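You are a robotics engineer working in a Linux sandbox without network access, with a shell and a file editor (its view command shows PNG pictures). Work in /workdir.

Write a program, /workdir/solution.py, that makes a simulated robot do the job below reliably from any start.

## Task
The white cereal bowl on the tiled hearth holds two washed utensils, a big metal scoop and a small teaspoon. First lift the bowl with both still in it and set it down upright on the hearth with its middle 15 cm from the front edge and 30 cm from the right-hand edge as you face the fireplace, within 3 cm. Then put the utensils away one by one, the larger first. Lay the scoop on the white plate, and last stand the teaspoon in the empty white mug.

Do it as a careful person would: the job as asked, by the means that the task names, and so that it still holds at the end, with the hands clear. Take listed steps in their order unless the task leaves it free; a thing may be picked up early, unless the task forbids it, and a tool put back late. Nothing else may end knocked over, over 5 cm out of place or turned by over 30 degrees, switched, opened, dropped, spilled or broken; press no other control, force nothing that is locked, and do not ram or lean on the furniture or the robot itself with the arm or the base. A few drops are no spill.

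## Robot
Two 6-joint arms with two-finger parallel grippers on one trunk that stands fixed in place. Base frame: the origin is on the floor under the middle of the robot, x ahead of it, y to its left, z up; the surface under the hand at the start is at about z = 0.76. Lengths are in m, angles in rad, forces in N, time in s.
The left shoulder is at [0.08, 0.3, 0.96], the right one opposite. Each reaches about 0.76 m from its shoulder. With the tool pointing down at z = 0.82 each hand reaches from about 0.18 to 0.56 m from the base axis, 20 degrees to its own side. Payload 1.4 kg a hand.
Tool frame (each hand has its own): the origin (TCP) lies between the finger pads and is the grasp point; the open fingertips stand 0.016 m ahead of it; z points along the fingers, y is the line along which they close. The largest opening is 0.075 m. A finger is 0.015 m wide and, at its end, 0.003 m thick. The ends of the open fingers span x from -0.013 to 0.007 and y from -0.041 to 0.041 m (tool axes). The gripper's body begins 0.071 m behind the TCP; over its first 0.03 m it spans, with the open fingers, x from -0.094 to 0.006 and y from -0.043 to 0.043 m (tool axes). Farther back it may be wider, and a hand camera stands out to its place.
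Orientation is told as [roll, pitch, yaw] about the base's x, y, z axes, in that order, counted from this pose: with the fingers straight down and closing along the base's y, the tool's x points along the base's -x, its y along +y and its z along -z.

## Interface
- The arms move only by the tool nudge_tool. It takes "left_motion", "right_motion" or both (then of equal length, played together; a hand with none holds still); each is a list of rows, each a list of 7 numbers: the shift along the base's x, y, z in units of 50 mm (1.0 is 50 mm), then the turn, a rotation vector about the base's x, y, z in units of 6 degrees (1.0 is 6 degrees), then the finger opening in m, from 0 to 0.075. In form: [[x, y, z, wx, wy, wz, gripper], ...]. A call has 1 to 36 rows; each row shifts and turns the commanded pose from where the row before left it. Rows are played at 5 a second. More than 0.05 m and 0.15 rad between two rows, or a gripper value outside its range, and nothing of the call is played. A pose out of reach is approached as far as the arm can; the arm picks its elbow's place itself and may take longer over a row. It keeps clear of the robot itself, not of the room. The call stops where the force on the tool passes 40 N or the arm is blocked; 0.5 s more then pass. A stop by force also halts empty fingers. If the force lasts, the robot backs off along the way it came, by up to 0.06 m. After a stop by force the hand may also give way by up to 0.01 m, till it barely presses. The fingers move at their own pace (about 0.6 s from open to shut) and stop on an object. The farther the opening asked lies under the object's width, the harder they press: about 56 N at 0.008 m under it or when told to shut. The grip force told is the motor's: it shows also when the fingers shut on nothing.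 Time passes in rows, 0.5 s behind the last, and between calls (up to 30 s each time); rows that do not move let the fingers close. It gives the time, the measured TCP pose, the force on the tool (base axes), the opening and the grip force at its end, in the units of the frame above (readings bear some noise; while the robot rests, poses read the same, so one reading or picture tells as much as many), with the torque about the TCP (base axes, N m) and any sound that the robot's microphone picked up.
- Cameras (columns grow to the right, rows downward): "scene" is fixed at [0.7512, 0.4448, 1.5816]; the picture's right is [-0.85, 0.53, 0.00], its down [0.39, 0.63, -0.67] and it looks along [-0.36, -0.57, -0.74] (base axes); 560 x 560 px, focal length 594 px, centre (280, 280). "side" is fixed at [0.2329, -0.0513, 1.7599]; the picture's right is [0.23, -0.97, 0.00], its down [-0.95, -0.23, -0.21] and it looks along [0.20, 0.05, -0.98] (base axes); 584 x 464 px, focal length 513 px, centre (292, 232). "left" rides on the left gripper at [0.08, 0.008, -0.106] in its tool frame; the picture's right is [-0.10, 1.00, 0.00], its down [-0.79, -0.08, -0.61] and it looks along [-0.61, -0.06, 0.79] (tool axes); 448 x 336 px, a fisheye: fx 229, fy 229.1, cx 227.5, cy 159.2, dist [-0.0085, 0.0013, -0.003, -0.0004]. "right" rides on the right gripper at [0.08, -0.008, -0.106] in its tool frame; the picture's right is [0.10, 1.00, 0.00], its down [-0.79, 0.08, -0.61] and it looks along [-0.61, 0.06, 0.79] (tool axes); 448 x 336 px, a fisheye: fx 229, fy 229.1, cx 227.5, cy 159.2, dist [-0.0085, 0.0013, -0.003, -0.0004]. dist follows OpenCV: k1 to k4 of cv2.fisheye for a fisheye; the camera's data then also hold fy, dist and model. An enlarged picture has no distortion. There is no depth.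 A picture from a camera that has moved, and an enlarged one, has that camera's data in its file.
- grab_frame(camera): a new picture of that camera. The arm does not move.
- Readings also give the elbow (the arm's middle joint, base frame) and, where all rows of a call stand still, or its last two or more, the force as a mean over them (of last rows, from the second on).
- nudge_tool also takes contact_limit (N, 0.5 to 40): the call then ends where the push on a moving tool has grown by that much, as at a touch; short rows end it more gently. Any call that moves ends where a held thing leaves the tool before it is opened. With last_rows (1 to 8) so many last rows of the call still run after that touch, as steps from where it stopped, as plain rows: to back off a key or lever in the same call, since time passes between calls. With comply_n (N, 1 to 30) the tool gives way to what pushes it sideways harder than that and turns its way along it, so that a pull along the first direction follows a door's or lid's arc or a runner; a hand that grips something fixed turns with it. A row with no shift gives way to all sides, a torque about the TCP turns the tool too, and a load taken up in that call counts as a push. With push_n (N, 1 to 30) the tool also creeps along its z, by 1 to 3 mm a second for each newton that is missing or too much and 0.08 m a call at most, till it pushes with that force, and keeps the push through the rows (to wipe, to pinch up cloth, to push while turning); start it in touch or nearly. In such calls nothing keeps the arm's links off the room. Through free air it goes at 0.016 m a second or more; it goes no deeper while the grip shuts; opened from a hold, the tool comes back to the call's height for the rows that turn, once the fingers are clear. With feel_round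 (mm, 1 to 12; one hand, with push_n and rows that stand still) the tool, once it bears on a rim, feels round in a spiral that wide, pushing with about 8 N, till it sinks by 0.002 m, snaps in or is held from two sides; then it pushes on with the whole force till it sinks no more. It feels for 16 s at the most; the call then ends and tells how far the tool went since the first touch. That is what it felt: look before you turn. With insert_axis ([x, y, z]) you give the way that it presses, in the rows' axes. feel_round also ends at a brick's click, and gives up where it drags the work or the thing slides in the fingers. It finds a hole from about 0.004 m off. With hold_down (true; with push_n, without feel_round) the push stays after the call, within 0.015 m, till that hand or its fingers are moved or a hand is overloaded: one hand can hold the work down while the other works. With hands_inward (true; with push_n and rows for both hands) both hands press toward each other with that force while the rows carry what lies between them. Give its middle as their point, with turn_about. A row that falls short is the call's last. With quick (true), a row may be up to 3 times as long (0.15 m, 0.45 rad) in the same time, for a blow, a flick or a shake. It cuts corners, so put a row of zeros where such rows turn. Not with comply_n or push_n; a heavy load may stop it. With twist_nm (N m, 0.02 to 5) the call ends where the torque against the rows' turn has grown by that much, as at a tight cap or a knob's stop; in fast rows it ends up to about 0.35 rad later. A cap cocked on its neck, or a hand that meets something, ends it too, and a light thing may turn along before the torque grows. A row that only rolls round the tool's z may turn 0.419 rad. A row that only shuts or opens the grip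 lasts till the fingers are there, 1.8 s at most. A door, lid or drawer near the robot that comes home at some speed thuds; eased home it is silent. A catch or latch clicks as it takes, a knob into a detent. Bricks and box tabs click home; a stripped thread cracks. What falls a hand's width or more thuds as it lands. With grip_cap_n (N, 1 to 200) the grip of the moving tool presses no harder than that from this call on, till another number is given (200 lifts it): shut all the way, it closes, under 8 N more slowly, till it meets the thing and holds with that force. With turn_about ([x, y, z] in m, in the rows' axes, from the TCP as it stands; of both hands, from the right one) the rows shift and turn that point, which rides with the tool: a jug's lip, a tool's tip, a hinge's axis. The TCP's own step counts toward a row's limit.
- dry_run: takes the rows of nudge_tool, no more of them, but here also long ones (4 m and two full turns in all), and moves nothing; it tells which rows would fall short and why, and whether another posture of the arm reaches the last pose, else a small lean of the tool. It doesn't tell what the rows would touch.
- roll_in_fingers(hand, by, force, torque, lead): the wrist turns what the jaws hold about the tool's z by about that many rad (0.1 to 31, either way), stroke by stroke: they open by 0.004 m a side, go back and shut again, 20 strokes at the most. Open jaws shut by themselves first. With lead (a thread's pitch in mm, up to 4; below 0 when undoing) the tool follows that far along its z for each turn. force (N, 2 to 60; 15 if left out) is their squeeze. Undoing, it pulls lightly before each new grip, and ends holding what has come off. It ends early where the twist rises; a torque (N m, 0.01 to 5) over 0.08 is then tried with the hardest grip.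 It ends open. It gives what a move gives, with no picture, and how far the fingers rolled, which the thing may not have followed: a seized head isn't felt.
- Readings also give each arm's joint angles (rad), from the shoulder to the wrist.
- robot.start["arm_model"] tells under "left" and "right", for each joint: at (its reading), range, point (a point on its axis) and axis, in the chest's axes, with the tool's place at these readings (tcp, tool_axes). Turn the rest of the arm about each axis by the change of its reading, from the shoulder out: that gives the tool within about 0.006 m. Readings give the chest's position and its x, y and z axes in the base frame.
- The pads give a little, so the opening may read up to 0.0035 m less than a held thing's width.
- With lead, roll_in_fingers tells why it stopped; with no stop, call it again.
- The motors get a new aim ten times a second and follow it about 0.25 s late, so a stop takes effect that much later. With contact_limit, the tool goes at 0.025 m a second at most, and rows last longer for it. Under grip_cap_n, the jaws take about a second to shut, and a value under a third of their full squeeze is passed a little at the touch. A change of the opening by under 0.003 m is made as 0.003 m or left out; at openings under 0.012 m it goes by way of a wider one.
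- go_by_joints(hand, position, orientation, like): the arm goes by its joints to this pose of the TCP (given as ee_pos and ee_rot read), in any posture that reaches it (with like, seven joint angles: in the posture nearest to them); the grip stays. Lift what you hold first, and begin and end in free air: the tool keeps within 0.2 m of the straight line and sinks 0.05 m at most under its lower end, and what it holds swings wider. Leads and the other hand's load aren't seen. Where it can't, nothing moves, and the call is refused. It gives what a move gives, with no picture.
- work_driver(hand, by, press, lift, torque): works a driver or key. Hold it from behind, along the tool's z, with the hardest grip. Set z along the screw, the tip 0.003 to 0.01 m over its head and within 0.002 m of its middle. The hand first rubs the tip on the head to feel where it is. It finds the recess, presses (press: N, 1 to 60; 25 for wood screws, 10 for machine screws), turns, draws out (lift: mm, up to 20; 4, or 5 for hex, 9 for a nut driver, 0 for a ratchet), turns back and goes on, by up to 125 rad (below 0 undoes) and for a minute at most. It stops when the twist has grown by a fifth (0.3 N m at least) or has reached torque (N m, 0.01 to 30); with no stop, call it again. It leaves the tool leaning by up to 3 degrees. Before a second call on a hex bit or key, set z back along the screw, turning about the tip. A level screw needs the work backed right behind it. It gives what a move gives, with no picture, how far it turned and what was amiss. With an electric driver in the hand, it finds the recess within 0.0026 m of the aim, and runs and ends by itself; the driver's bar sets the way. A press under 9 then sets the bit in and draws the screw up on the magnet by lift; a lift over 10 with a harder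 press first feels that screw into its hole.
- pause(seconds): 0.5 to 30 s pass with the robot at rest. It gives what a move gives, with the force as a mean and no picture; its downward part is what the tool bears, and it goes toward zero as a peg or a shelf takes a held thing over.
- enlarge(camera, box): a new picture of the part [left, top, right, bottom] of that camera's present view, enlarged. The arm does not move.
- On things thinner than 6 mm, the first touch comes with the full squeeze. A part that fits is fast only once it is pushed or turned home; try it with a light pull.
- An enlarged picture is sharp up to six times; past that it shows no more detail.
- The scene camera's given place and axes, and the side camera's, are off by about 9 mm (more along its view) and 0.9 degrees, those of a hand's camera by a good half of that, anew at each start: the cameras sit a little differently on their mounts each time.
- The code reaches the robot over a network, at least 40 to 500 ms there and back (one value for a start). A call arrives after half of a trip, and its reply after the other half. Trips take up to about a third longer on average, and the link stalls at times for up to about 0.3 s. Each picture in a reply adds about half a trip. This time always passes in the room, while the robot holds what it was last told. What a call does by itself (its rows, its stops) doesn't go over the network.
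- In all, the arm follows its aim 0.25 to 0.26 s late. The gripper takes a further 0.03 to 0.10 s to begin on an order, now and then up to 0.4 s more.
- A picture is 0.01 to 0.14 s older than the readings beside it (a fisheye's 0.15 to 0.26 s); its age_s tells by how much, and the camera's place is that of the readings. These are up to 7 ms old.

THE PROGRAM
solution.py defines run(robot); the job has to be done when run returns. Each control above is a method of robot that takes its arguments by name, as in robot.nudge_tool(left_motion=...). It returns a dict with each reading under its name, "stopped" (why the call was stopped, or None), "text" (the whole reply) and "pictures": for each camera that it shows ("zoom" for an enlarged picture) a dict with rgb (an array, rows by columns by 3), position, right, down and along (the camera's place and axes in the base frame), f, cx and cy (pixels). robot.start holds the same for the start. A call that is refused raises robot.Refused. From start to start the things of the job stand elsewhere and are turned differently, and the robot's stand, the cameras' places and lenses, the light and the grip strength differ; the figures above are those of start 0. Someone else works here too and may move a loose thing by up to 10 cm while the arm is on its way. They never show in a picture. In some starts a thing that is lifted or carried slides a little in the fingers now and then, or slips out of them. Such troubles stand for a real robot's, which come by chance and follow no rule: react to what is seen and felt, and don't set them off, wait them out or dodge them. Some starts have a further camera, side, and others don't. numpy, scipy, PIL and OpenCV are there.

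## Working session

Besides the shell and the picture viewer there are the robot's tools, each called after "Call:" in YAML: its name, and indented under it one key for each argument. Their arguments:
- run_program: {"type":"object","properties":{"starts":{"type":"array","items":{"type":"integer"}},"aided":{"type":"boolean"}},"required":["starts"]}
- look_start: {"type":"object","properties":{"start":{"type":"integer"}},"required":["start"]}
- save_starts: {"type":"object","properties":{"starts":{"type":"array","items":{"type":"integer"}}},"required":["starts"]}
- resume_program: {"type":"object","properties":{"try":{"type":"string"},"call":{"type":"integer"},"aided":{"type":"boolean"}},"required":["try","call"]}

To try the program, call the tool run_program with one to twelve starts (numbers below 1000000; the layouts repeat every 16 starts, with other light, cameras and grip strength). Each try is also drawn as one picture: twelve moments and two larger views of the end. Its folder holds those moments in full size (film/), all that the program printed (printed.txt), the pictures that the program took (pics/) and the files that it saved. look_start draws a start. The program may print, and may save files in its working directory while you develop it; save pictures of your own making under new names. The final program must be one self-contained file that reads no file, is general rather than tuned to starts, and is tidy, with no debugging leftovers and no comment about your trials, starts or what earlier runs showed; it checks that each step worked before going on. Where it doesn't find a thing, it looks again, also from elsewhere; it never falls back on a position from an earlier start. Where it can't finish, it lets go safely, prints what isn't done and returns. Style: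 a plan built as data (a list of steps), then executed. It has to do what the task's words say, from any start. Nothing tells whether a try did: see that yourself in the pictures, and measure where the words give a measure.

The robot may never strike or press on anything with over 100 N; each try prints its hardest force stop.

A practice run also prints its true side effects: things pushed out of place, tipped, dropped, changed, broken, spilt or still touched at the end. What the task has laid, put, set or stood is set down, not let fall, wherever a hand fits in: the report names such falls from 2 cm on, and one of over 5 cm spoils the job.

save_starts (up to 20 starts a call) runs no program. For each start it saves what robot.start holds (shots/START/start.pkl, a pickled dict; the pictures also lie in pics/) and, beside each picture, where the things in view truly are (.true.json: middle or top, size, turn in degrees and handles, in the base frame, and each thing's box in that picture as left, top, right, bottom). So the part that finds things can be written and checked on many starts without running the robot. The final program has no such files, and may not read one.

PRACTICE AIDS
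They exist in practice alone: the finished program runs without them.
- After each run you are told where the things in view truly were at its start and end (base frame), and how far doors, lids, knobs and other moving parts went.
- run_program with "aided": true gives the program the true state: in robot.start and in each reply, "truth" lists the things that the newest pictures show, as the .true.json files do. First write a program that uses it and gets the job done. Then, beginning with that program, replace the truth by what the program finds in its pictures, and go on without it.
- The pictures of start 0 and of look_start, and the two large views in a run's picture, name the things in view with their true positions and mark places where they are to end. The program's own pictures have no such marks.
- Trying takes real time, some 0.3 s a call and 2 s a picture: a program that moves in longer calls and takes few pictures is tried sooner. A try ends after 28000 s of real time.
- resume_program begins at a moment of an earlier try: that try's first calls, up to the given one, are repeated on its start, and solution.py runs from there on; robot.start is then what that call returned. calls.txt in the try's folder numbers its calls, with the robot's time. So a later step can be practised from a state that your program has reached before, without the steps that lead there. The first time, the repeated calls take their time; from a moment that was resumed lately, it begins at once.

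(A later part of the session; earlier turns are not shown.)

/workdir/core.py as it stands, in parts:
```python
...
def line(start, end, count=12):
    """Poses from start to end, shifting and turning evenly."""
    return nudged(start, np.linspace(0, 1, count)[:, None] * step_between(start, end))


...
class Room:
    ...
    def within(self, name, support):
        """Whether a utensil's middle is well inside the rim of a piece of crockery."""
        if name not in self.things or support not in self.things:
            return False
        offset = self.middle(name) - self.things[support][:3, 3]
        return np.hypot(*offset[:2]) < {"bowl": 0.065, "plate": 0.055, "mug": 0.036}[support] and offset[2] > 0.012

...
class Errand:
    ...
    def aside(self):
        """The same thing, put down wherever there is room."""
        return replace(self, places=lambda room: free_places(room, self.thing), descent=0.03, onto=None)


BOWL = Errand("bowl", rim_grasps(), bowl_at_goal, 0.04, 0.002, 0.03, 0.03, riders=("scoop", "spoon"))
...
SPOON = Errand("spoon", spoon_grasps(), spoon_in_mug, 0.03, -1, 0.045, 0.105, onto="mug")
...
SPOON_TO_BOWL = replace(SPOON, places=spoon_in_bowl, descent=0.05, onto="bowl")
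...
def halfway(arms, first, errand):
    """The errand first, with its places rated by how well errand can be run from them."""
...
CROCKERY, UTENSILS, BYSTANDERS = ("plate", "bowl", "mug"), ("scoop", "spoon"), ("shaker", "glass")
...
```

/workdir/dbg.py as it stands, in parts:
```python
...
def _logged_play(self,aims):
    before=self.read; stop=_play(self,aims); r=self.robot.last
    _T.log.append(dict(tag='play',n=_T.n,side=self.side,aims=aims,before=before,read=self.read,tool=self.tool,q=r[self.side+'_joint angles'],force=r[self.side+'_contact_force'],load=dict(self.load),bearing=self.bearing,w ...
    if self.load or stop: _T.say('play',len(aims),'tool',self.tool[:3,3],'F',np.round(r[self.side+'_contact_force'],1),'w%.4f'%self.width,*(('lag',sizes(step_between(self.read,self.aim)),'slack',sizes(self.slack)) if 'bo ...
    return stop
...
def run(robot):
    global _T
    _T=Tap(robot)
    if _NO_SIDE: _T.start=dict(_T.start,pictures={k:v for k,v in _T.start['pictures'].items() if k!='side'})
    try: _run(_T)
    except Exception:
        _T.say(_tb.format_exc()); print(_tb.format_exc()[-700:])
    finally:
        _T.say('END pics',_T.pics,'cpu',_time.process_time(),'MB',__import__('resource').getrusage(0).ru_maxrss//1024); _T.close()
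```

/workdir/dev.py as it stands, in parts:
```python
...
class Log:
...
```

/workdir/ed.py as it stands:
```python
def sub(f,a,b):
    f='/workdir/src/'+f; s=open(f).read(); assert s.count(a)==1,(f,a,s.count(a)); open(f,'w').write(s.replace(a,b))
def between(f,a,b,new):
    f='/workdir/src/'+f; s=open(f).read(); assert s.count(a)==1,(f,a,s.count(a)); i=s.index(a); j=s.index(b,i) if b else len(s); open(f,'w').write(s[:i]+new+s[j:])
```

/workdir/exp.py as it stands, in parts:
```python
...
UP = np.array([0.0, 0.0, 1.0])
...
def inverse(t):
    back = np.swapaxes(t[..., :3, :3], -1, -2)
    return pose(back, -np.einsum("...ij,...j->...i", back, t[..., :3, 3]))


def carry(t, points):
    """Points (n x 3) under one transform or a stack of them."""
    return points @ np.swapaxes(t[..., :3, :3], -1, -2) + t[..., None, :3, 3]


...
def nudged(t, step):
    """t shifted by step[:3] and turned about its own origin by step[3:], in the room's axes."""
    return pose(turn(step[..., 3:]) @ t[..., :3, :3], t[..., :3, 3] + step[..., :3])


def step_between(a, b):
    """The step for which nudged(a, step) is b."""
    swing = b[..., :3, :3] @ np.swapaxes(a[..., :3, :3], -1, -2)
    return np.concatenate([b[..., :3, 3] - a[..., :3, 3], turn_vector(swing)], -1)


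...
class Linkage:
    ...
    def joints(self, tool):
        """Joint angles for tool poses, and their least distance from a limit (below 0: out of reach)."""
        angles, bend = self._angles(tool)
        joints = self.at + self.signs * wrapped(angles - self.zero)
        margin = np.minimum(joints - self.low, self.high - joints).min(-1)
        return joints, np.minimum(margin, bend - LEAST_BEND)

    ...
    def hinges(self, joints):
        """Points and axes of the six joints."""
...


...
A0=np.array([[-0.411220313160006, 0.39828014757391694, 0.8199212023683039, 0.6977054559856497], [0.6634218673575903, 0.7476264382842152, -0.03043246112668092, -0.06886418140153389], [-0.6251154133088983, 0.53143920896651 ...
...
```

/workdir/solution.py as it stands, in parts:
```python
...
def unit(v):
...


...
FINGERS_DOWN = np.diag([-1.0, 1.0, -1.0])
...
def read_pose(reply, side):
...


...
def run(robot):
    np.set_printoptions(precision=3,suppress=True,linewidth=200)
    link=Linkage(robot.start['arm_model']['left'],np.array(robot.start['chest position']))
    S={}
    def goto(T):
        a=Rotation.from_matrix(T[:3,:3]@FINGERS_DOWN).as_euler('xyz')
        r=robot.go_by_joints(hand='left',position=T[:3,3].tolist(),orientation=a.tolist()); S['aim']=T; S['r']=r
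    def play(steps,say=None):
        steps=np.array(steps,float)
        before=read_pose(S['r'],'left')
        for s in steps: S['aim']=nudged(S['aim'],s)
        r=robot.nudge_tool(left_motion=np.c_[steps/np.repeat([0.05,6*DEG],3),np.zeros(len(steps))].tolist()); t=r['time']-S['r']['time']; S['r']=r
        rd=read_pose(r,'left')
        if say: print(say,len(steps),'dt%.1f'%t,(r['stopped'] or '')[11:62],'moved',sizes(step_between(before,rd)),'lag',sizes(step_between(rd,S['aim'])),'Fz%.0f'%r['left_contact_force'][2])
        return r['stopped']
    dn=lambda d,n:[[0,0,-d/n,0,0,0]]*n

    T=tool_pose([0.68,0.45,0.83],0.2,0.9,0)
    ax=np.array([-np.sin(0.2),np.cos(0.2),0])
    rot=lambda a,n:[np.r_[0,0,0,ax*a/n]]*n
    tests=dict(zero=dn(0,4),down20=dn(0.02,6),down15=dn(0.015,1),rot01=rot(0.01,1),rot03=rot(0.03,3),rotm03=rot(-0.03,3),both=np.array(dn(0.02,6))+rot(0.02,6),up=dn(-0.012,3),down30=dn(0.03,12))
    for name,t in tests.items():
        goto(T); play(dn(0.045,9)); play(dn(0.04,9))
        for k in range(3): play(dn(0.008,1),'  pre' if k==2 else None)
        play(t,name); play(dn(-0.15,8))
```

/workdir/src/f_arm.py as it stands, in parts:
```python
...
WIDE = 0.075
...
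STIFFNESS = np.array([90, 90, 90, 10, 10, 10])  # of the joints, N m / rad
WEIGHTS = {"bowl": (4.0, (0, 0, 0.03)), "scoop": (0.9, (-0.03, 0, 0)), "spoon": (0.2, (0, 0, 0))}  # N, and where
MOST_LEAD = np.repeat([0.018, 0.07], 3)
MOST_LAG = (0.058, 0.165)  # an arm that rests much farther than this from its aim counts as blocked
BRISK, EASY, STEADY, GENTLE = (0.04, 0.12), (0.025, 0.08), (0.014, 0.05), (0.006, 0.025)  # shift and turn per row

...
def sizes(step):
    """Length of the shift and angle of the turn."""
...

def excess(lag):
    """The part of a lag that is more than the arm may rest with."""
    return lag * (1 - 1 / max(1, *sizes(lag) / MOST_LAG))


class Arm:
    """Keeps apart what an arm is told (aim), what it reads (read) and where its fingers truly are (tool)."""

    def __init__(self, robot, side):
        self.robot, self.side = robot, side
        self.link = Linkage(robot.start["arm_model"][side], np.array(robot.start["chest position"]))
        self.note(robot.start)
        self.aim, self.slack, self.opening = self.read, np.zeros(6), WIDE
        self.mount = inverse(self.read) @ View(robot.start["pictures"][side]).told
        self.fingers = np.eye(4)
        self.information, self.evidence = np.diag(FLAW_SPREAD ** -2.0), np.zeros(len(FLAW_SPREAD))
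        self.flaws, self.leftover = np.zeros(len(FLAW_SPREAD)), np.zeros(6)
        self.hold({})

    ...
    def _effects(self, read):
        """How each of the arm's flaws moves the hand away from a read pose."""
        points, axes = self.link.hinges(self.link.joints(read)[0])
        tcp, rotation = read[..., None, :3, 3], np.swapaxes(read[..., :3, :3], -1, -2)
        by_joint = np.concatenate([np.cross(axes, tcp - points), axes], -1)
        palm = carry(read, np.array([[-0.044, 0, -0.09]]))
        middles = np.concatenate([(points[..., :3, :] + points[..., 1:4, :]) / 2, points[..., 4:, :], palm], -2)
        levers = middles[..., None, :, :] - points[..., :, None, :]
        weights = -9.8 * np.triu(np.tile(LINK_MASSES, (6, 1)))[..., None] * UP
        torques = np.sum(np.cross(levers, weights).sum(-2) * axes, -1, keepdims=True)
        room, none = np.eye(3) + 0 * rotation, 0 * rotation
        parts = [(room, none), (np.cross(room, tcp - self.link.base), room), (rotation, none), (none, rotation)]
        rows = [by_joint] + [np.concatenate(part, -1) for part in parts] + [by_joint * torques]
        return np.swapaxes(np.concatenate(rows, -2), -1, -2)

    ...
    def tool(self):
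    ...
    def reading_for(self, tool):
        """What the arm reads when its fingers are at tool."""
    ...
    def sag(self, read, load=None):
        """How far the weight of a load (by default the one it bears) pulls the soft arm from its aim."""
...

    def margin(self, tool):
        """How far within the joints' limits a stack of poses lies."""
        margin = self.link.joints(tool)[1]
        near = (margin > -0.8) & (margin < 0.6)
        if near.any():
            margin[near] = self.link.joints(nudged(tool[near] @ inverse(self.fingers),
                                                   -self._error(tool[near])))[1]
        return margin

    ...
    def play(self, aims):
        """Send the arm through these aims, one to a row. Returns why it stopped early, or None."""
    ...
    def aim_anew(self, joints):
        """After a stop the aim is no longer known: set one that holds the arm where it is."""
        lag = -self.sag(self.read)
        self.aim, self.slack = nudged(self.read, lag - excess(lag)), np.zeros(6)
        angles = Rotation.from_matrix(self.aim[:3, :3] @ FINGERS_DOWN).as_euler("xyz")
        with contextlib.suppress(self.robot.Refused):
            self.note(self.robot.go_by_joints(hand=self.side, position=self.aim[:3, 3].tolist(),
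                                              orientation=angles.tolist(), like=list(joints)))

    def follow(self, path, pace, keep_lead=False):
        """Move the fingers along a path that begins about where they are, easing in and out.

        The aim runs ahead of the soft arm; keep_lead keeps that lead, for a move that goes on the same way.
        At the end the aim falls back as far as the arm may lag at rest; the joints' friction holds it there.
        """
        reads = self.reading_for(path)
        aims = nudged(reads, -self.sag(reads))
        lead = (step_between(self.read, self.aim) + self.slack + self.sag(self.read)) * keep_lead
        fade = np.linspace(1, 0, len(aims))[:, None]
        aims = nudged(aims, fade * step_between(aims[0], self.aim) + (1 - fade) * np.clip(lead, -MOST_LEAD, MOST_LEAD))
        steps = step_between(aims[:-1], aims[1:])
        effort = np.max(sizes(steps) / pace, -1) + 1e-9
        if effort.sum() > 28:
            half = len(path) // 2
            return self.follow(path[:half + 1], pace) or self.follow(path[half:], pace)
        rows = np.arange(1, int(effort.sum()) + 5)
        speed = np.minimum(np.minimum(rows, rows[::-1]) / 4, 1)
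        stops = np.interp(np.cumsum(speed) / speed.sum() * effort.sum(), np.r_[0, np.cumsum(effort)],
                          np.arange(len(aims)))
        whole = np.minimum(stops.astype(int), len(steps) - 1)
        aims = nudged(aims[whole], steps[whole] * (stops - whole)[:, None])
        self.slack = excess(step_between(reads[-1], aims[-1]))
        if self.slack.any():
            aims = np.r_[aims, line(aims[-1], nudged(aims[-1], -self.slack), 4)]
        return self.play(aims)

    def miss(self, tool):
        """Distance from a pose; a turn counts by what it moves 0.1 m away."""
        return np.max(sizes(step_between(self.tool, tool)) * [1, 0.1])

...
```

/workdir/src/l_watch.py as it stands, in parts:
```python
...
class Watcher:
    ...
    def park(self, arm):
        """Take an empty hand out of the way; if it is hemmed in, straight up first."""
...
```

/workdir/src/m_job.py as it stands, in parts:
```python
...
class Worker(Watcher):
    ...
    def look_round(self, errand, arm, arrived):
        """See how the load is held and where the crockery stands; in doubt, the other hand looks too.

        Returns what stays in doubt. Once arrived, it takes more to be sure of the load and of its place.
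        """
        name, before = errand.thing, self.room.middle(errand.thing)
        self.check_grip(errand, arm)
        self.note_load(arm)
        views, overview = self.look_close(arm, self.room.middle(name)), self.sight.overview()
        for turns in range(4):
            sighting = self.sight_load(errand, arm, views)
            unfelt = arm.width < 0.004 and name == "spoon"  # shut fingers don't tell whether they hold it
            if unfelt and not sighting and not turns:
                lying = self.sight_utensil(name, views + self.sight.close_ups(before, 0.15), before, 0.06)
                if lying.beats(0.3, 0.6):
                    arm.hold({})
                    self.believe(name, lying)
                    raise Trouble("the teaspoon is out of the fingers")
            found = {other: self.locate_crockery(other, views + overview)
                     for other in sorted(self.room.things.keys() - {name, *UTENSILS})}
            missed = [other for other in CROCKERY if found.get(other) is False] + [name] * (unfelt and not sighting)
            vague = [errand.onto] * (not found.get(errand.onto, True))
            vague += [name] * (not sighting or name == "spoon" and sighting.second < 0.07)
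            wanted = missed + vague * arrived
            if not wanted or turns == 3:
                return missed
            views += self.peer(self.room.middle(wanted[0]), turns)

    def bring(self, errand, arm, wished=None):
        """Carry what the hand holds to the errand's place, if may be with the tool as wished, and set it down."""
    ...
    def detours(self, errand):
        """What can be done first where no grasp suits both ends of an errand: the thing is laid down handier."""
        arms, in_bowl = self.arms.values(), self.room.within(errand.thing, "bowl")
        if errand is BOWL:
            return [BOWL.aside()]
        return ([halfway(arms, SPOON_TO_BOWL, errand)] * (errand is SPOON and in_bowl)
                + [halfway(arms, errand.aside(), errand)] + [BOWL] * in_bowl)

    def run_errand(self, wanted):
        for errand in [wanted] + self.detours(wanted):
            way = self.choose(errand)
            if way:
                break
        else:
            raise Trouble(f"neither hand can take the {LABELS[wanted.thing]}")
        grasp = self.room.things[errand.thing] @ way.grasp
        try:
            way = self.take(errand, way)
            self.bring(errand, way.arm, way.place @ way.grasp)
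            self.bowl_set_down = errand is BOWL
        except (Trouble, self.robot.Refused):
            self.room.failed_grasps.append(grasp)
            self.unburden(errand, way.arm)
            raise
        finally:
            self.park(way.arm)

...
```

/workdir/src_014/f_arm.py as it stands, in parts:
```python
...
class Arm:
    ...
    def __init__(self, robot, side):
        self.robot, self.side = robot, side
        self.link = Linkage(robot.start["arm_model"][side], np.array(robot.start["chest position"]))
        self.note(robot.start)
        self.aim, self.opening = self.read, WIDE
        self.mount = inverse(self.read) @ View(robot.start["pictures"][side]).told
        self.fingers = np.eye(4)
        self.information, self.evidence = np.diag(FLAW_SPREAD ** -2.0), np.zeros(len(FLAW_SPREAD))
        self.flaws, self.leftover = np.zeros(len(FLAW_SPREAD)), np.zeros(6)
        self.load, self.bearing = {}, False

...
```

```bash
cd /workdir && cat runs/021_start6/printed.txt
```

```text
  pre 1 dt0.8  moved [0.005 0.02 ] lag [0.094 0.22 ] Fz10
zero 4 dt1.4  moved [0.    0.002] lag [0.094 0.222] Fz11
  pre 1 dt0.8  moved [0.005 0.018] lag [0.073 0.116] Fz15
down20 6 dt1.5 row 5 (left hand): the force on the tool passed its moved [0.011 0.042] lag [0.1   0.158] Fz1
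  pre 1 dt0.8  moved [0.004 0.018] lag [0.073 0.123] Fz20
down15 1 dt1.1 row 1 (left hand): the force on the tool passed its moved [0.013 0.031] lag [0.098 0.154] Fz-3
  pre 1 dt0.9  moved [0.001 0.001] lag [0.077 0.114] Fz4
rot01 1 dt0.8  moved [0.    0.004] lag [0.077 0.122] Fz2
  pre 1 dt0.9  moved [0.001 0.005] lag [0.078 0.121] Fz2
rot03 3 dt1.2  moved [0.001 0.018] lag [0.077 0.133] Fz3
  pre 1 dt0.8  moved [0.004 0.019] lag [0.073 0.119] Fz10
rotm03 3 dt1.2  moved [0.004 0.035] lag [0.075 0.124] Fz13
  pre 1 dt0.8  moved [0.001 0.005] lag [0.078 0.119] Fz2
both 6 dt1.9  moved [0.004 0.012] lag [0.096 0.151] Fz8
  pre 1 dt0.8  moved [0.001 0.005] lag [0.075 0.09 ] Fz5
up 3 dt1.3  moved [0.001 0.   ] lag [0.064 0.09 ] Fz0
  pre 1 dt1.1 row 1 (left hand): the force on the tool passed its moved [0.007 0.027] lag [0.079 0.128] Fz2
down30 12 dt3.0  moved [0.006 0.028] lag [0.107 0.156] Fz9
```

```bash
cd /workdir && sed -i 's/T=tool_pose(\[0.68,0.45,0.83\],0.2,0.9,0)/T=tool_pose([0.68,0.45,0.83],0.2,1.15,0)/; s/for k in range(3): play(dn(0.008,1),.  pre. if k==2 else None)/for k in range(2): play(dn(0.008,1),"  pre" if k==1 else None)/' solution.py && tail -12 solution.py
```

```text
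        if say: print(say,len(steps),'dt%.1f'%t,(r['stopped'] or '')[11:62],'moved',sizes(step_between(before,rd)),'lag',sizes(step_between(rd,S['aim'])),'Fz%.0f'%r['left_contact_force'][2])
        return r['stopped']
    dn=lambda d,n:[[0,0,-d/n,0,0,0]]*n

    T=tool_pose([0.68,0.45,0.83],0.2,1.15,0)
    ax=np.array([-np.sin(0.2),np.cos(0.2),0])
    rot=lambda a,n:[np.r_[0,0,0,ax*a/n]]*n
    tests=dict(zero=dn(0,4),down20=dn(0.02,6),down15=dn(0.015,1),rot01=rot(0.01,1),rot03=rot(0.03,3),rotm03=rot(-0.03,3),both=np.array(dn(0.02,6))+rot(0.02,6),up=dn(-0.012,3),down30=dn(0.03,12))
    for name,t in tests.items():
        goto(T); play(dn(0.045,9)); play(dn(0.04,9))
        for k in range(2): play(dn(0.008,1),"  pre" if k==1 else None)
        play(t,name); play(dn(-0.15,8))
```

Call:
run_program:
  starts: [6]
  aided: true

```text
start 6: the program ran to its end; ended at 103 s after 63 calls; force stops 9, the hardest at 40 N; side effects: none; picture: runs/022_start6/film.png
truly, at the start (base frame, m): cereal bowl middle [0.71, -0.03, 0.794], turned -90.0 degrees; hearth front strip top [0.495, 0.35, 0.76], turned -90.0 degrees; popcorn scoop middle [0.734, -0.033, 0.841], turned -78.0 degrees; side plate middle [0.556, 0.211, 0.77], turned 151.0 degrees; teaspoon middle [0.71, -0.031, 0.824], turned -90.0 degrees; mug middle [0.451, -0.147, 0.807], turned 177.0 degrees; tumbler middle [0.71, -0.35, 0.806], turned -90.0 degrees; salt shaker middle [0.69, -0.17, 0.804], turned -90.0 degrees
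truly, at the end (base frame, m): cereal bowl middle [0.71, -0.03, 0.794], turned -90.0 degrees; hearth front strip top [0.495, 0.35, 0.76], turned -90.0 degrees; popcorn scoop middle [0.734, -0.033, 0.841], turned -78.0 degrees; side plate middle [0.571, 0.129, 0.77], turned 151.0 degrees; teaspoon middle [0.71, -0.031, 0.824], turned -90.0 degrees; mug middle [0.451, -0.147, 0.807], turned 177.0 degrees; popcorn bowl middle [0.84, 0.494, 0.825], turned -88.0 degrees; tumbler middle [0.71, -0.35, 0.806], turned -90.0 degrees; salt shaker middle [0.69, -0.17, 0.804], turned -90.0 degrees; orange drink can middle [0.961, 0.232, 0.825], turned -108.0 degrees; tracking knob middle [1.079, 0.469, 0.933], turned to -0.0 degrees (shut -90.0, open 90.0); battery lid middle [0.787, 0.85, 0.782], turned to -0.0 degrees (shut 0.0, open 120.0); selector fourth input button middle [1.098, 0.451, 1.016], slid to -0.0 (shut 0.0, open 0.003); selector fifth input button middle [1.098, 0.435, 1.016], slid to -0.0 (shut 0.0, open 0.003); selector third input button middle [1.098, 0.468, 1.016], slid to -0.0 (shut 0.0, open 0.003); selector sixth input button middle [1.098, 0.418, 1.016], slid to -0.0 (shut 0.0, open 0.003)
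truly, parts that move: tracking knob turns from -90 (shut) to 90 (open) degrees: -0 at the start, -0 to -0 on the way, -0 at the end; battery lid turns from 0 (shut) to 120 (open) degrees: -0 at the start, -0 to -0 on the way, -0 at the end; selector fourth input button slides from 0 (shut) to 3 (open) mm: -0 at the start, -0 to -0 on the way, -0 at the end; selector fifth input button slides from 0 (shut) to 3 (open) mm: -0 at the start, -0 to -0 on the way, -0 at the end; selector third input button slides from 0 (shut) to 3 (open) mm: -0 at the start, -0 to -0 on the way, -0 at the end; selector sixth input button slides from 0 (shut) to 3 (open) mm: -0 at the start, -0 to -0 on the way, -0 at the end; selector second input button slides from 0 (shut) to 3 (open) mm: -0 at the start, -0 to -0 on the way, -0 at the end; cassette slot flap turns from 0 (shut) to 90 (open) degrees: -0 at the start, -0 to -0 on the way, -0 at the end
  pre 1 dt0.8  moved [0.001 0.008] lag [0.067 0.078] Fz9
zero 4 dt1.5  moved [0. 0.] lag [0.067 0.078] Fz7
  pre 1 dt0.9  moved [0.01  0.049] lag [0.074 0.042] Fz6
down20 6 dt1.8  moved [0.003 0.005] lag [0.09  0.047] Fz15
  pre 1 dt0.9  moved [0.001 0.002] lag [0.067 0.077] Fz9
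down15 1 dt0.8  moved [0.001 0.   ] lag [0.081 0.077] Fz15
  pre 1 dt0.8  moved [0.001 0.008] lag [0.068 0.073] Fz8
rot01 1 dt0.9  moved [0.    0.002] lag [0.068 0.065] Fz8
  pre 1 dt0.8  moved [0.001 0.007] lag [0.068 0.068] Fz8
rot03 3 dt1.3  moved [0.006 0.011] lag [0.072 0.027] Fz4
  pre 1 dt0.8  moved [0.002 0.005] lag [0.065 0.085] Fz9
rotm03 3 dt1.2  moved [0.003 0.012] lag [0.067 0.103] Fz10
  pre 1 dt0.8  moved [0.001 0.007] lag [0.067 0.077] Fz8
both 6 dt1.9  moved [0.004 0.015] lag [0.083 0.072] Fz14
  pre 1 dt0.8  moved [0.001 0.003] lag [0.065 0.089] Fz8
up 3 dt1.3  moved [0.002 0.002] lag [0.054 0.088] Fz4
  pre 1 dt0.9  moved [0.001 0.007] lag [0.067 0.078] Fz7
down30 12 dt3.0  moved [0.006 0.011] lag [0.091 0.089] Fz22
```

```bash
cd /workdir && cat ed.py && python - <<'EOF'
from ed import *
f='f_arm.py'
sub(f,'''MOST_LAG = (0.058, 0.165)  # an arm that rests much farther than this from its aim counts as blocked
''','''MOST_TWIST = 0.16  # an arm that is told to turn and ends much farther than this from its aim counts as blocked
''')
between(f,'def excess(lag):','class Arm:','''def ahead_of(reads, lead):
    """Aims that lead these poses, turned no farther from them than the arm may lag."""
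    share = MOST_TWIST / np.maximum(sizes(lead)[..., 1:], MOST_TWIST)
    return nudged(reads, np.concatenate([lead[..., :3], share * lead[..., 3:]], -1))


''')
EOF
sed -n 1,32p src/f_arm.py
```

```text
def sub(f,a,b):
    f='/workdir/src/'+f; s=open(f).read(); assert s.count(a)==1,(f,a,s.count(a)); open(f,'w').write(s.replace(a,b))
def between(f,a,b,new):
    f='/workdir/src/'+f; s=open(f).read(); assert s.count(a)==1,(f,a,s.count(a)); i=s.index(a); j=s.index(b,i) if b else len(s); open(f,'w').write(s[:i]+new+s[j:])

# ----------------------------------------------------------------------------- one arm

WIDE = 0.075
# How far the readings may be off: joint zeros, the arm's mount, the hand's mount, sag of the joints.
FLAW_SPREAD = np.array([0.02] * 6 + [0.015] * 3 + [0.012] * 3 + [0.008] * 3 + [0.01] * 3
                       + [0.003] * 3 + [0.01] * 3)
LINK_MASSES = np.array([0, 1.4, 1.0, 0.45, 0.4, 0.6])
STIFFNESS = np.array([90, 90, 90, 10, 10, 10])  # of the joints, N m / rad
WEIGHTS = {"bowl": (4.0, (0, 0, 0.03)), "scoop": (0.9, (-0.03, 0, 0)), "spoon": (0.2, (0, 0, 0))}  # N, and where
MOST_LEAD = np.repeat([0.018, 0.07], 3)
MOST_TWIST = 0.16  # an arm that is told to turn and ends much farther than this from its aim counts as blocked
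BRISK, EASY, STEADY, GENTLE = (0.04, 0.12), (0.025, 0.08), (0.014, 0.05), (0.006, 0.025)  # shift and turn per row


def line(start, end, count=12):
    """Poses from start to end, shifting and turning evenly."""
    return nudged(start, np.linspace(0, 1, count)[:, None] * step_between(start, end))


def sizes(step):
    """Length of the shift and angle of the turn."""
    return np.linalg.norm(step.reshape(step.shape[:-1] + (2, 3)), axis=-1)


def ahead_of(reads, lead):
    """Aims that lead these poses, turned no farther from them than the arm may lag."""
    share = MOST_TWIST / np.maximum(sizes(lead)[..., 1:], MOST_TWIST)
    return nudged(reads, np.concatenate([lead[..., :3], share * lead[..., 3:]], -1))


class Arm:
```

```bash
cd /workdir && python - <<'EOF'
from ed import *
f='f_arm.py'
sub(f,"self.aim, self.slack, self.opening = self.read, np.zeros(6), WIDE","self.aim, self.opening = self.read, WIDE")
between(f,'''        points, axes = self.link.hinges(self.link.joints(read)[0])
        torques = np.zeros(axes.shape[:-1])''','    def margin(','''        joints = self.link.joints(read)[0]
        points, axes = self.link.hinges(joints)
        torques = np.zeros(joints.shape)
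        for name, held in (load or self.load).items() if load or self.bearing else ():
            weight, middle = WEIGHTS[name]
            torques += np.sum(np.cross(carry(read @ held, np.array([middle])) - points, -weight * UP) * axes, -1)
        return step_between(self.link.tool(joints - torques / STIFFNESS), self.link.tool(joints))

''')
sub(f,'''        lag = -self.sag(self.read)
        self.aim, self.slack = nudged(self.read, lag - excess(lag)), np.zeros(6)
''','''        self.aim = ahead_of(self.read, -self.sag(self.read))
''')
between(f,"        At the end the aim falls back as far","        steps = step_between(aims[:-1], aims[1:])",'''        An arm that a load bends far is spared slight turns, which its joints' friction would swallow.
        """
        reads = self.reading_for(path)
        sags = self.sag(reads)
        lead = (step_between(self.read, self.aim) + self.sag(self.read)) * keep_lead
        aims = ahead_of(reads, np.clip(lead, -MOST_LEAD, MOST_LEAD) - sags)
        aims = nudged(aims, np.linspace(1, 0, len(aims))[:, None] * step_between(aims[0], self.aim))
        if sizes(sags[-1])[1] > 0.14 and sizes(step_between(self.aim, aims))[:, 1].max() < 0.06:
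            aims[:, :3, :3] = self.aim[:3, :3]
''')
between(f,"        aims = nudged(aims[whole], steps[whole] * (stops - whole)[:, None])","    def miss(",'''        return self.play(nudged(aims[whole], steps[whole] * (stops - whole)[:, None]))

''')
f='m_job.py'
between(f,"            missed = [other for other in CROCKERY if found.get(other) is False]","            if not wanted or turns == 3:",'''            missed = [other for other in CROCKERY if found.get(other) is False]
            if unfelt and not sighting:
                missed.append(name)
            wanted = missed.copy()
            if arrived and not found.get(errand.onto, True):
                wanted.append(errand.onto)
            if arrived and (not sighting or name == "spoon" and sighting.second < 0.07):
                wanted.append(name)
''')
between(f,'''        return ([halfway(arms, SPOON_TO_BOWL, errand)]''',"    def run_errand",'''        aside = halfway(arms, errand.aside(), errand)
        if not self.room.within(errand.thing, "bowl"):
            return [aside]
        return [halfway(arms, SPOON_TO_BOWL, errand), aside, BOWL] if errand is SPOON else [aside, BOWL]

''')
sub(f,'''        arms, in_bowl = self.arms.values(), self.room.within(errand.thing, "bowl")
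        if errand is BOWL:
            return [BOWL.aside()]
''','''        if errand is BOWL:
            return [BOWL.aside()]
        arms = self.arms.values()
''')
sub(f,'''        finally:
            self.park(way.arm)
''','''        finally:
            if not way.arm.load:
                self.park(way.arm)
''')
EOF
sed -i "s/,'slack',sizes(self.slack))/)/" dbg.py && grep -n "slack" dbg.py src/*.py t_choose.py; grep -n "\] \* \|\* (" src/m_job.py src/l_watch.py; python build.py dbg.py && OMP_NUM_THREADS=1 python t_lag2.py 017_start6 | cut -c1-150 | head -5
```

```text
src/j_find.py:110:    def tally(self, poses, slack, every=1):
src/j_find.py:118:            spread = np.hypot(slack * view.focal[0] / far, 0.9)
src/j_find.py:123:    def score(self, poses, slack, every=1):
src/j_find.py:126:            seen, hits, chance = self.tally(part, slack, every).sum(1)
src/j_find.py:147:        def value(poses, slack, pieces):
src/j_find.py:148:            return self.score(poses, slack, len(self.shape.outline) // pieces + 1) - doubt(poses)
src/j_find.py:157:        for stride, slack in ((0.005, 0.003), (0.004, 0.0025), (0.003, 0.002), (0.002, 0.0015)):
src/j_find.py:162:                values = value(tries.reshape(-1, 4, 4), slack, 60).reshape(len(poses), -1)
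src/j_find.py:166:            for slack in (0.002, 0.001):
src/j_find.py:167:                step, top = climb(lambda steps: value(varied(at, steps), slack, 200), np.zeros(6), [slack] * 6,
src/j_find.py:276:    def score(steps, slack):
src/j_find.py:278:        fit = sum(matcher.score(moves @ things[matcher.name], slack, 2) for matcher in matchers)
src/j_find.py:282:    for slack in (0.003, 0.0015, 0.001):
src/j_find.py:283:        step, top = climb(lambda steps: score(steps, slack), step, spread * slack / 0.003)
src/m_job.py:62:        grasp = shifted(grasp, -0.002 * UP * (grasp[2, 3] < LEVEL + 0.02))  # let the tips touch the tiles
src/l_watch.py:69:            tools = shifted(axes, point - far[:, None] * rays - cameras[:, :3, 3])
src/l_watch.py:74:            costs += BARRED * ((arm.margin(tools) < 0.15) | (self.room.arm_gaps(arm, tools, WIDE, spare) < 0.04))
== 017_start6
34      z0.814 lag [0.048 0.139] top [0.055 0.162] sag [0.064 0.191] dq [ 0.001 -0.034 -0.017 -0.076 -0.004  0.028] dsag [-0.    -0.04  -0.026 -0.111 
36 STOP z0.813 lag [0.064 0.169] top [0.072 0.194] sag [0.063 0.19 ] dq [ 0.002 -0.055 -0.022 -0.079 -0.006  0.031] dsag [-0.    -0.04  -0.026 -0.11  
56      z0.810 lag [0.052 0.144] top [0.058 0.161] sag [0.066 0.181] dq [ 0.002 -0.032 -0.019 -0.088  0.016 -0.031] dsag [-0.    -0.039 -0.026 -0.11  
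57      z0.820 lag [0.058 0.156] top [0.065 0.174] sag [0.066 0.182] dq [-0.    -0.041 -0.017 -0.092  0.018 -0.033] dsag [-0.    -0.04  -0.026 -0.11  
```

Call:
run_program:
  starts: [6]
  aided: true

```text
start 6: the program ran to its end; ended at 324 s after 105 calls; force stops 0; side effects: snack bowl tipped; picture: runs/023_start6/film.png
truly, at the start (base frame, m): cereal bowl middle [0.71, -0.03, 0.794], turned -90.0 degrees; hearth front strip top [0.495, 0.35, 0.76], turned -90.0 degrees; popcorn scoop middle [0.734, -0.033, 0.841], turned -78.0 degrees; side plate middle [0.556, 0.211, 0.77], turned 151.0 degrees; teaspoon middle [0.71, -0.031, 0.824], turned -90.0 degrees; mug middle [0.451, -0.147, 0.807], turned 177.0 degrees; tumbler middle [0.71, -0.35, 0.806], turned -90.0 degrees; salt shaker middle [0.69, -0.17, 0.804], turned -90.0 degrees
truly, at the end (base frame, m): cereal bowl middle [0.673, -0.029, 0.808], turned -84.0 degrees; hearth front strip top [0.495, 0.35, 0.76], turned -90.0 degrees; popcorn scoop middle [0.774, -0.016, 0.782], turned -97.0 degrees; side plate middle [0.556, 0.211, 0.77], turned 151.0 degrees; teaspoon middle [0.748, 0.006, 0.775], turned -118.0 degrees; mug middle [0.451, -0.147, 0.807], turned 177.0 degrees
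truly, parts that move: orange can ring pull turns from 0 (shut) to 100 (open) degrees: -0 at the start, -0 to -0 on the way, -0 at the end
Trouble: stopped in row 6 (right hand): the arm was blocked; the commanded pose is now the measured one.
Trouble: the bowl is out of the fingers.
Trouble: the bowl is not to be seen.
Trouble: the bowl is not to be seen.
Trouble: the bowl is not to be seen.
Not done: set the bowl down at its place; lay the scoop on the plate; stand the teaspoon in the mug.
```

```bash
cd /workdir && grep -v "find_standing\|hand view\|route" runs/023_start6/log.txt | cut -c1-170 | sed -n 8,70p; OMP_NUM_THREADS=1 python t_lag2.py 023_start6 | cut -c1-200
```

```text
[24 t=42]  #25 find_lying spoon v[12, 13] sc0.15 seen0.30 ag0.71 2nd0.05 (0.701 -0.028 0.820 hd-85 dip-8 up0.98) ERR(-6 -2 -4) yaw4 4s
[24 t=42] > run_errand bowl
[24 t=42]  > choose bowl
[24 t=42]  < choose Way(right cost7.31 grasp[-0.054  0.041  0.054] place(0.498 -0.298 0.760 hd-15 dip-0 up1.00)) 13s
[24 t=42]  > take bowl Way(right cost7.31 grasp[-0.054  0.041  0.054] place(0.498 -0.298 0.760 hd-15 dip-0 up1.00))
[30 t=99]   reach miss [ 0.509  2.192 -0.376  0.123  0.047  0.059] F [-3.1 -1.6  2.2]
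[32 t=103]   reach miss [-0.414 -0.115 -1.007 -0.049  0.105  0.069] F [-11.8  -6.6   1.8]
[33 t=106]   fingers 0.0 w0.0122
[34 t=109]   play 15 tool [0.654 0.019 0.822] F [-13.4  -7.7  -3.8] w0.0122 lag [0.055 0.159]
[35 t=111]   play 6 tool [0.656 0.02  0.832] F [ 2.2  1.1 -6.8] w0.0122 lag [0.06  0.157]
[36 t=113]   play 6 tool [0.651 0.017 0.83 ] F [ 6.9  4.2 -6.1] w0.0122 lag [0.072 0.175]
[37 t=115]   STOP stopped in row 6 (right hand): the arm was blocked; the commanded pose is now the measured one
[38 t=116]   play 6 tool [0.635 0.012 0.822] F [ 5.6  2.5 -3.7] w0.0116 lag [0.056 0.155]
[38 t=116]   reach miss [-16.144  -6.058 -21.59   -1.598   5.786   0.058] F [ 5.6  2.5 -3.7]
[39 t=119]  ! TROUBLE in take stopped in row 6 (right hand): the arm was blocked; the commanded pose is now the measured one
[39 t=119]  > unburden bowl right
[39 t=119]   > let_go bowl right
[40 t=121]    fingers 0.04 w0.0397
[41 t=123]  > park right
[42 t=129] ! TROUBLE in run_errand stopped in row 6 (right hand): the arm was blocked; the commanded pose is now the measured one
[42 t=129] > take_stock
[46 t=129]  #48 find_lying scoop v[19, 20] sc0.61 seen1.30 ag0.76 2nd0.34 (0.728 -0.051 0.840 hd-76 dip0 up0.99) ERR(-2 2 -2) yaw0 
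[46 t=129]  #49 find_lying spoon v[19, 20] sc0.15 seen0.32 ag0.71 2nd0.05 (0.697 -0.029 0.816 hd-90 dip-15 up-0.96) ERR(-2 -2 -8) yaw-0 5s
[46 t=129] > run_errand bowl
[46 t=129]  > choose bowl
[46 t=129]  < choose Way(right cost7.58 grasp[-0.07   0.005  0.059] place(0.498 -0.298 0.760 hd30 dip-0 up1.00)) 7s
[46 t=129]  > take bowl Way(right cost7.58 grasp[-0.07   0.005  0.059] place(0.498 -0.298 0.760 hd30 dip-0 up1.00))
[52 t=153]   reach miss [ 0.121 -0.266 -1.597 -0.087 -0.093 -0.044] F [-10.3  -3.9   0. ]
[56 t=160]   reach miss [ 0.207  0.439 -7.583  0.016  0.031 -0.131] F [10.   2.1 -0.3]
[57 t=164]   fingers 0.0 w0.0148
[58 t=167]   play 12 tool [ 0.627 -0.02   0.82 ] F [ 1.3  0.8 -4.6] w0.0148 lag [0.047 0.145]
[59 t=169]   play 6 tool [ 0.634 -0.017  0.839] F [10.4  3.7 -4.6] w0.0052 lag [0.041 0.12 ]
[60 t=170]   play 5 tool [ 0.624 -0.02   0.831] F [15.4  5.4 -5.1] w0.0052 lag [0.047 0.125]
[61 t=172]   play 5 tool [ 0.62  -0.022  0.832] F [ 7.7  3.4 -5.6] w0.0049 lag [0.054 0.138]
[62 t=174]   play 5 tool [ 0.617 -0.023  0.836] F [-3.6 -0.5 -6.4] w0.0049 lag [0.061 0.163]
[62 t=174]   reach miss [-6.378 -1.926 -5.576  0.015  0.153 -0.232] F [-3.6 -0.5 -6.4]
[62 t=174]  < take Way(right cost7.58 grasp[-0.07   0.005  0.059] place(0.498 -0.298 0.760 hd30 dip-0 up1.00)) 1s
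[62 t=174]  > bring bowl right [ 0.436 -0.33   0.819]
[62 t=174]   > look_round bowl right .
[67 t=174]    #66 find_held bowl v[25, 26, 24] sc0.19 seen0.69 ag0.66 2nd0.16 (0.687 -0.025 0.767 hd-0 dip1 up1.00) ERR(-4 1 3) 
[67 t=174]   < look_round [] 4s
[68 t=182]   STOP stopped in row 8 (right hand): the held thing left the tool; the commanded pose is now the measured one
[69 t=183]   play 21 tool [ 0.606 -0.042  0.924] F [2.9 2.1 1.1] w0.0000 lag [0.001 0.001]
[69 t=183]   > look_round bowl right .
[69 t=183]   ! TROUBLE in look_round the bowl is out of the fingers
[69 t=183]  ! TROUBLE in bring the bowl is out of the fingers
[69 t=183]  > unburden bowl right
[69 t=183]   > let_go bowl right
[70 t=185]    fingers 0.04 w0.0400
[71 t=188]  > park right
[72 t=192] ! TROUBLE in run_errand the bowl is out of the fingers
[72 t=192] > take_stock
[74 t=192]  > peer [ 0.685 -0.037  0.792] 0
[76 t=200]   > park right
[77 t=206]  > peer [ 0.685 -0.037  0.792] 1
[79 t=214]   > park left
[80 t=221]  > peer [ 0.685 -0.037  0.792] 2
[82 t=228]   > park right
[83 t=235] ! TROUBLE in take_stock the bowl is not to be seen
[83 t=235] > take_stock
[85 t=235]  > peer [ 0.685 -0.037  0.792] 0
[87 t=244]   > park right
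[88 t=250]  > peer [ 0.685 -0.037  0.792] 1
== 023_start6
34      z0.822 lag [0.055 0.159] top [0.055 0.159] sag [0.065 0.18 ] dq [ 0.    -0.033 -0.018 -0.104  0.021 -0.028] dsag [-0.    -0.039 -0.026 -0.109  0.021 -0.037] q [ 0.52  1.1   1.01  0.02  1.52 -0
35      z0.832 lag [0.06  0.157] top [0.06  0.157] sag [0.065 0.18 ] dq [-0.    -0.039 -0.028 -0.085  0.02  -0.029] dsag [-0.    -0.039 -0.026 -0.109  0.021 -0.037] q [ 0.52  1.1   0.98  0.06  1.52 -0
36      z0.830 lag [0.072 0.175] top [0.072 0.175] sag [0.064 0.178] dq [ 0.001 -0.07  -0.008 -0.093  0.02  -0.028] dsag [-0.    -0.039 -0.026 -0.107  0.022 -0.037] q [ 0.52  1.08  1.01  0.06  1.52 -0
38 STOP z0.822 lag [0.099 0.265] top [0.099 0.265] sag [0.06  0.169] dq [ 0.004 -0.077 -0.031 -0.147  0.04  -0.05 ] dsag [-0.    -0.038 -0.025 -0.099  0.023 -0.034] q [ 0.52  1.07  1.01  0.16  1.5  -0
58      z0.820 lag [0.047 0.145] top [0.047 0.145] sag [0.057 0.171] dq [ 0.001 -0.029 -0.024 -0.089 -0.017 -0.008] dsag [-0.    -0.039 -0.025 -0.104 -0.02  -0.007] q [0.34 1.12 0.92 0.55 1.35 1.92]
59      z0.839 lag [0.041 0.12 ] top [0.041 0.12 ] sag [0.058 0.174] dq [-0.    -0.019 -0.038 -0.059 -0.019 -0.011] dsag [-0.    -0.039 -0.026 -0.106 -0.019 -0.007] q [0.34 1.11 0.88 0.58 1.35 1.92]
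60      z0.831 lag [0.047 0.125] top [0.052 0.125] sag [0.058 0.173] dq [-0.001 -0.044 -0.017 -0.06  -0.02  -0.01 ] dsag [-0.    -0.039 -0.026 -0.106 -0.019 -0.007] q [0.35 1.06 0.99 0.52 1.35 1.92]
61      z0.832 lag [0.054 0.138] top [0.054 0.138] sag [0.057 0.172] dq [-0.001 -0.053 -0.024 -0.058 -0.018 -0.01 ] dsag [-0.    -0.039 -0.025 -0.105 -0.02  -0.007] q [0.34 1.05 1.   0.53 1.35 1.92]
62      z0.836 lag [0.061 0.163] top [0.061 0.163] sag [0.056 0.169] dq [-0.002 -0.044 -0.046 -0.068 -0.02  -0.012] dsag [-0.    -0.038 -0.025 -0.102 -0.02  -0.007] q [0.35 1.05 0.98 0.58 1.35 1.93]
69 STOP z0.924 lag [0.16  0.249] top [0.16  0.249] sag [0.056 0.179] dq [-0.3   -0.234  0.275  0.17  -0.21  -0.542] dsag [-0.    -0.037 -0.027 -0.111 -0.027 -0.005] q [0.3  0.81 1.12 0.57 1.29 1.82]
```

View /workdir/runs/023_start6/film.png

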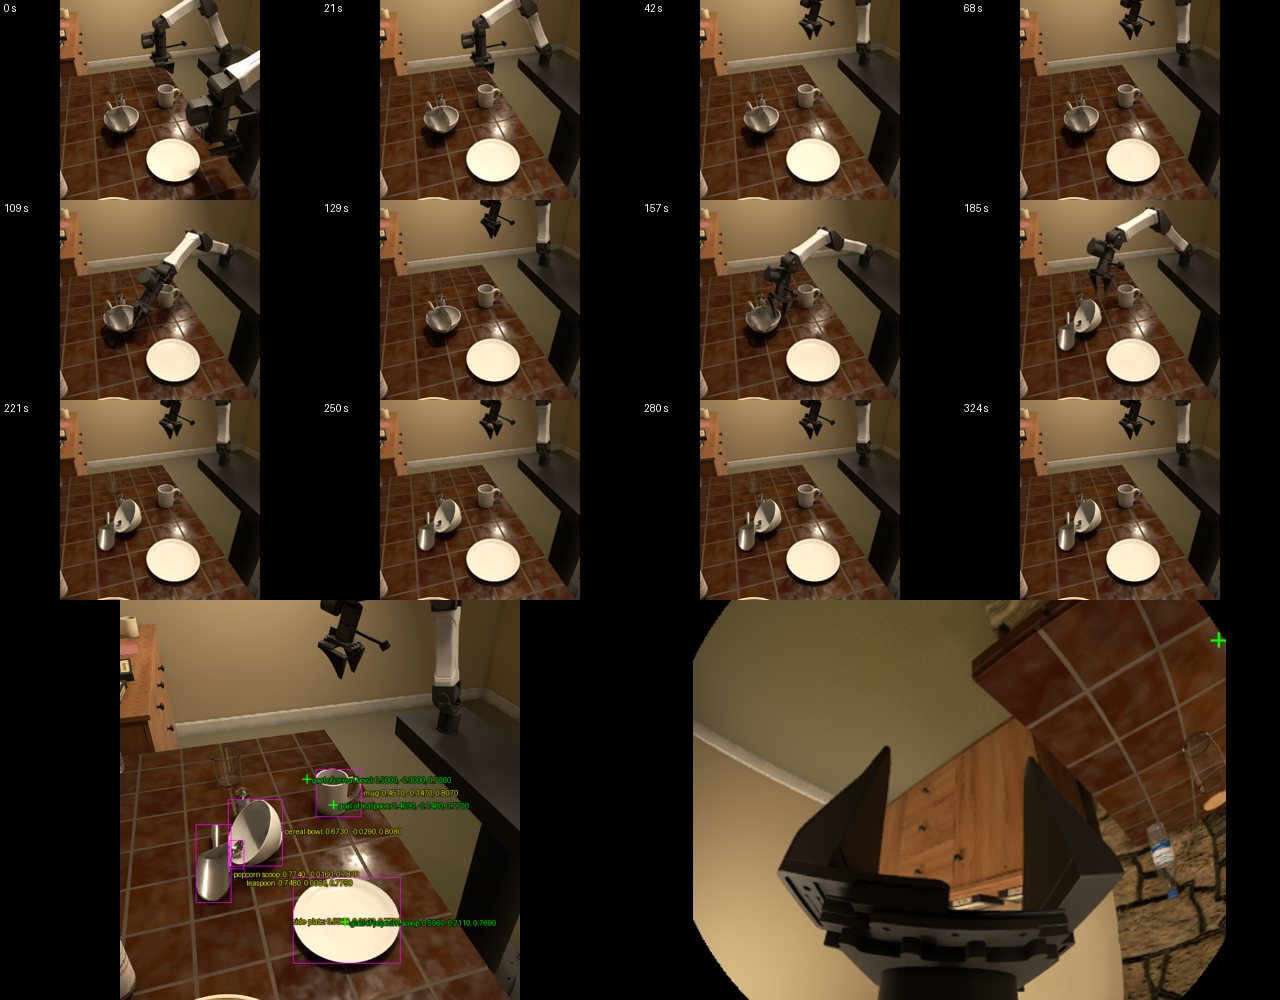

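```bash
cd /workdir && cat > t_w.py <<'EOF'
from dev import *; from core import *; import sys,glob,os
np.set_printoptions(precision=3,suppress=True,linewidth=220)
for d in sorted(glob.glob('runs/*/log.pkl')):
    run=d.split('/')[1]
    try: L=Log(run)
    except Exception as e: continue
    seq=[];last=None
    for e in L.log:
        if e['tag']=='play' and e.get('load') and sys.argv[1] in e['load'] and list(e['load'])[0]==sys.argv[1]:
            if not seq: g=inverse(e['load'][sys.argv[1]]); side=e['side']; n=e['n']; dn=e['tool'][2,2]
            seq.append('%.1f'%(e['width']*1000)+('!' if e['stop'] else ''))
        elif e['tag']=='play' and seq:
            print(run,side,n,'g',g[:3,3],'zz%.2f xz%.2f'%(g[2,2],g[2,0]),' '.join(seq)); seq=[]
    if seq: print(run,side,n,'g',g[:3,3],'zz%.2f xz%.2f'%(g[2,2],g[2,0]),' '.join(seq))
EOF
OMP_NUM_THREADS=1 python t_w.py bowl; python - <<'EOF'
from dev import *; from core import *
np.set_printoptions(precision=3,suppress=True,linewidth=220)
L=Log('023_start6'); pl=[e for e in L.log if e['tag']=='play']
for a,b in zip(pl,pl[1:]):
    if b['n'] in (35,36,38): print(b['n'],step_between(a['aims'][-1],b['aims'][-1]))
EOF
```

```text
013_start0 right 34 g [-0.073 -0.008  0.054] zz-0.94 xz0.00 12.2 12.2 12.2 12.2 12.2 12.2 12.2 12.2
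014_start1 left 36 g [-0.064  0.034  0.051] zz-0.72 xz-0.60 12.0 12.0 12.0 12.0 12.0 12.0 12.0 12.0 11.8
014_start10 left 34 g [-0.048 -0.052  0.054] zz-0.81 xz-0.47 11.2 11.2 11.2 11.2 11.2 11.2 11.2 11.2
014_start17 left 35 g [-0.055  0.04   0.06 ] zz-0.87 xz0.32 14.6 14.6 14.6 14.4 13.7 13.7 13.7 13.7 13.7 13.6 13.3
014_start3 left 34 g [-0.003 -0.072  0.049] zz-0.48 xz-0.81 11.5 11.5 11.5 11.5! 11.5 11.5 11.5 11.5 11.5 11.5
014_start3 right 94 g [-0.039 -0.06   0.05 ] zz-0.62 xz-0.72 10.8 10.8 10.8 10.8 10.8 10.8 10.8 10.8 10.8 10.8
014_start4 left 37 g [-0.057  0.044  0.05 ] zz-0.61 xz-0.72 10.3 10.3 10.3 9.9 9.9 9.9 9.9 9.9 9.7
014_start4 right 108 g [ 0.065 -0.031  0.053] zz-0.93 xz-0.16 10.2 10.2 3.2 3.2 3.2 3.2 3.2 3.2
014_start6 right 34 g [-0.026 -0.065  0.053] zz-0.60 xz-0.71 11.6! 11.6 11.6! 11.3 11.3 11.3 11.3 11.3 11.3 11.3 11.3 11.3 11.3 11.3 11.3
014_start7 right 34 g [-0.058 -0.042  0.054] zz-0.88 xz-0.32 9.7 9.7 9.7 9.4 9.4 9.4 9.4 9.4 9.4
014_start9 right 36 g [-0.061  0.032  0.053] zz-0.60 xz-0.72 12.6 12.6 12.6 12.6 12.3 12.3 12.3 12.3 12.3
017_start1 left 34 g [-0.048 -0.053  0.054] zz-0.72 xz-0.60 9.7 9.7 9.7 9.7 9.7
017_start11 left 35 g [-0.076 -0.004  0.054] zz-0.89 xz0.32 12.2 12.2 12.2 12.2 12.2 12.2
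017_start17 left 34 g [-0.05  -0.053  0.051] zz-0.73 xz-0.60 10.4 10.4 10.4 10.4 10.4 10.4
017_start3 left 34 g [-0.004 -0.072  0.049] zz-0.48 xz-0.81 11.9 11.9 11.9 11.9 11.9 11.5
017_start6 right 34 g [-0.039 -0.06   0.051] zz-0.73 xz-0.60 10.4 10.4!
017_start6 right 56 g [-0.056  0.041  0.047] zz-0.60 xz-0.71 12.5 12.5 12.5 12.5!
017_start6 right 80 g [-0.08   0.004  0.052] zz-0.90 xz0.32 5.8 5.8 5.8 5.8 5.8 5.8 3.8
017_start9 right 34 g [-0.062  0.034  0.051] zz-0.60 xz-0.72 10.5 10.5 10.5 10.5 10.5 10.2
023_start6 right 34 g [-0.055  0.043  0.054] zz-0.60 xz-0.72 12.2 12.2 12.2 11.6!
023_start6 right 58 g [-0.074  0.006  0.051] zz-0.88 xz0.32 14.8 5.2 5.2 4.9 4.9 0.0!
35 [0.001 0.    0.015 0.    0.    0.   ]
36 [-0.006 -0.003  0.011  0.     0.     0.   ]
38 [-0.002  0.001  0.014  0.     0.     0.   ]
```

```bash
cd /workdir && python - <<'EOF'
s=open('runs/020_start6/solution.py').read()
s=s[:s.index("    for k in range(45):")]
s+='''
    for k in range(36):
        play(line(S['aim'],LOW,6)); play(line(LOW,A0,4))
        D=rng.choice([0.03,0.045]); R=rng.choice([0.02,0.04]); 
        top=nudged(A0,np.r_[0,0,D,unit(lag[3:])*R])
        if k%3==0:
            a=Rotation.from_matrix(top[:3,:3]@FINGERS_DOWN).as_euler('xyz'); b=read_pose(S['r'],'right'); t=S['r']['time']
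            r=S['r']=robot.go_by_joints(hand='right',position=top[:3,3].tolist(),orientation=a.tolist(),like=S['r']['right_joint angles']); S['aim']=top
            rd=read_pose(r,'right'); print('GO',D,R,'dt%.1f'%(r['time']-t),r['stopped'],'moved',step_between(b,rd)[2].round(3),'lag',sizes(step_between(rd,top)),r['right_width'],file=f,flush=True)
        elif k%3==1:
            L=line(A0,top,int(D/0.008)+1)
            for j in range(len(L)):
                play(L[j:j+1],f'ONE D{D} R{R}' if j==len(L)-1 else None)
                if S['aim'] is LOW: break
        else:
            top=nudged(top,np.r_[0,0,0.015,0,0,0]); end=nudged(top,np.r_[0,0,-0.025,-unit(lag[3:])*R])
            play(np.r_[line(A0,top,8),line(top,top,2),line(top,end,3)],f'OVER D{D} R{R}')
    play(line(S['aim'],LOW,6))
'''
open('solution.py','w').write(s)
EOF
```

```text
(no output)
```

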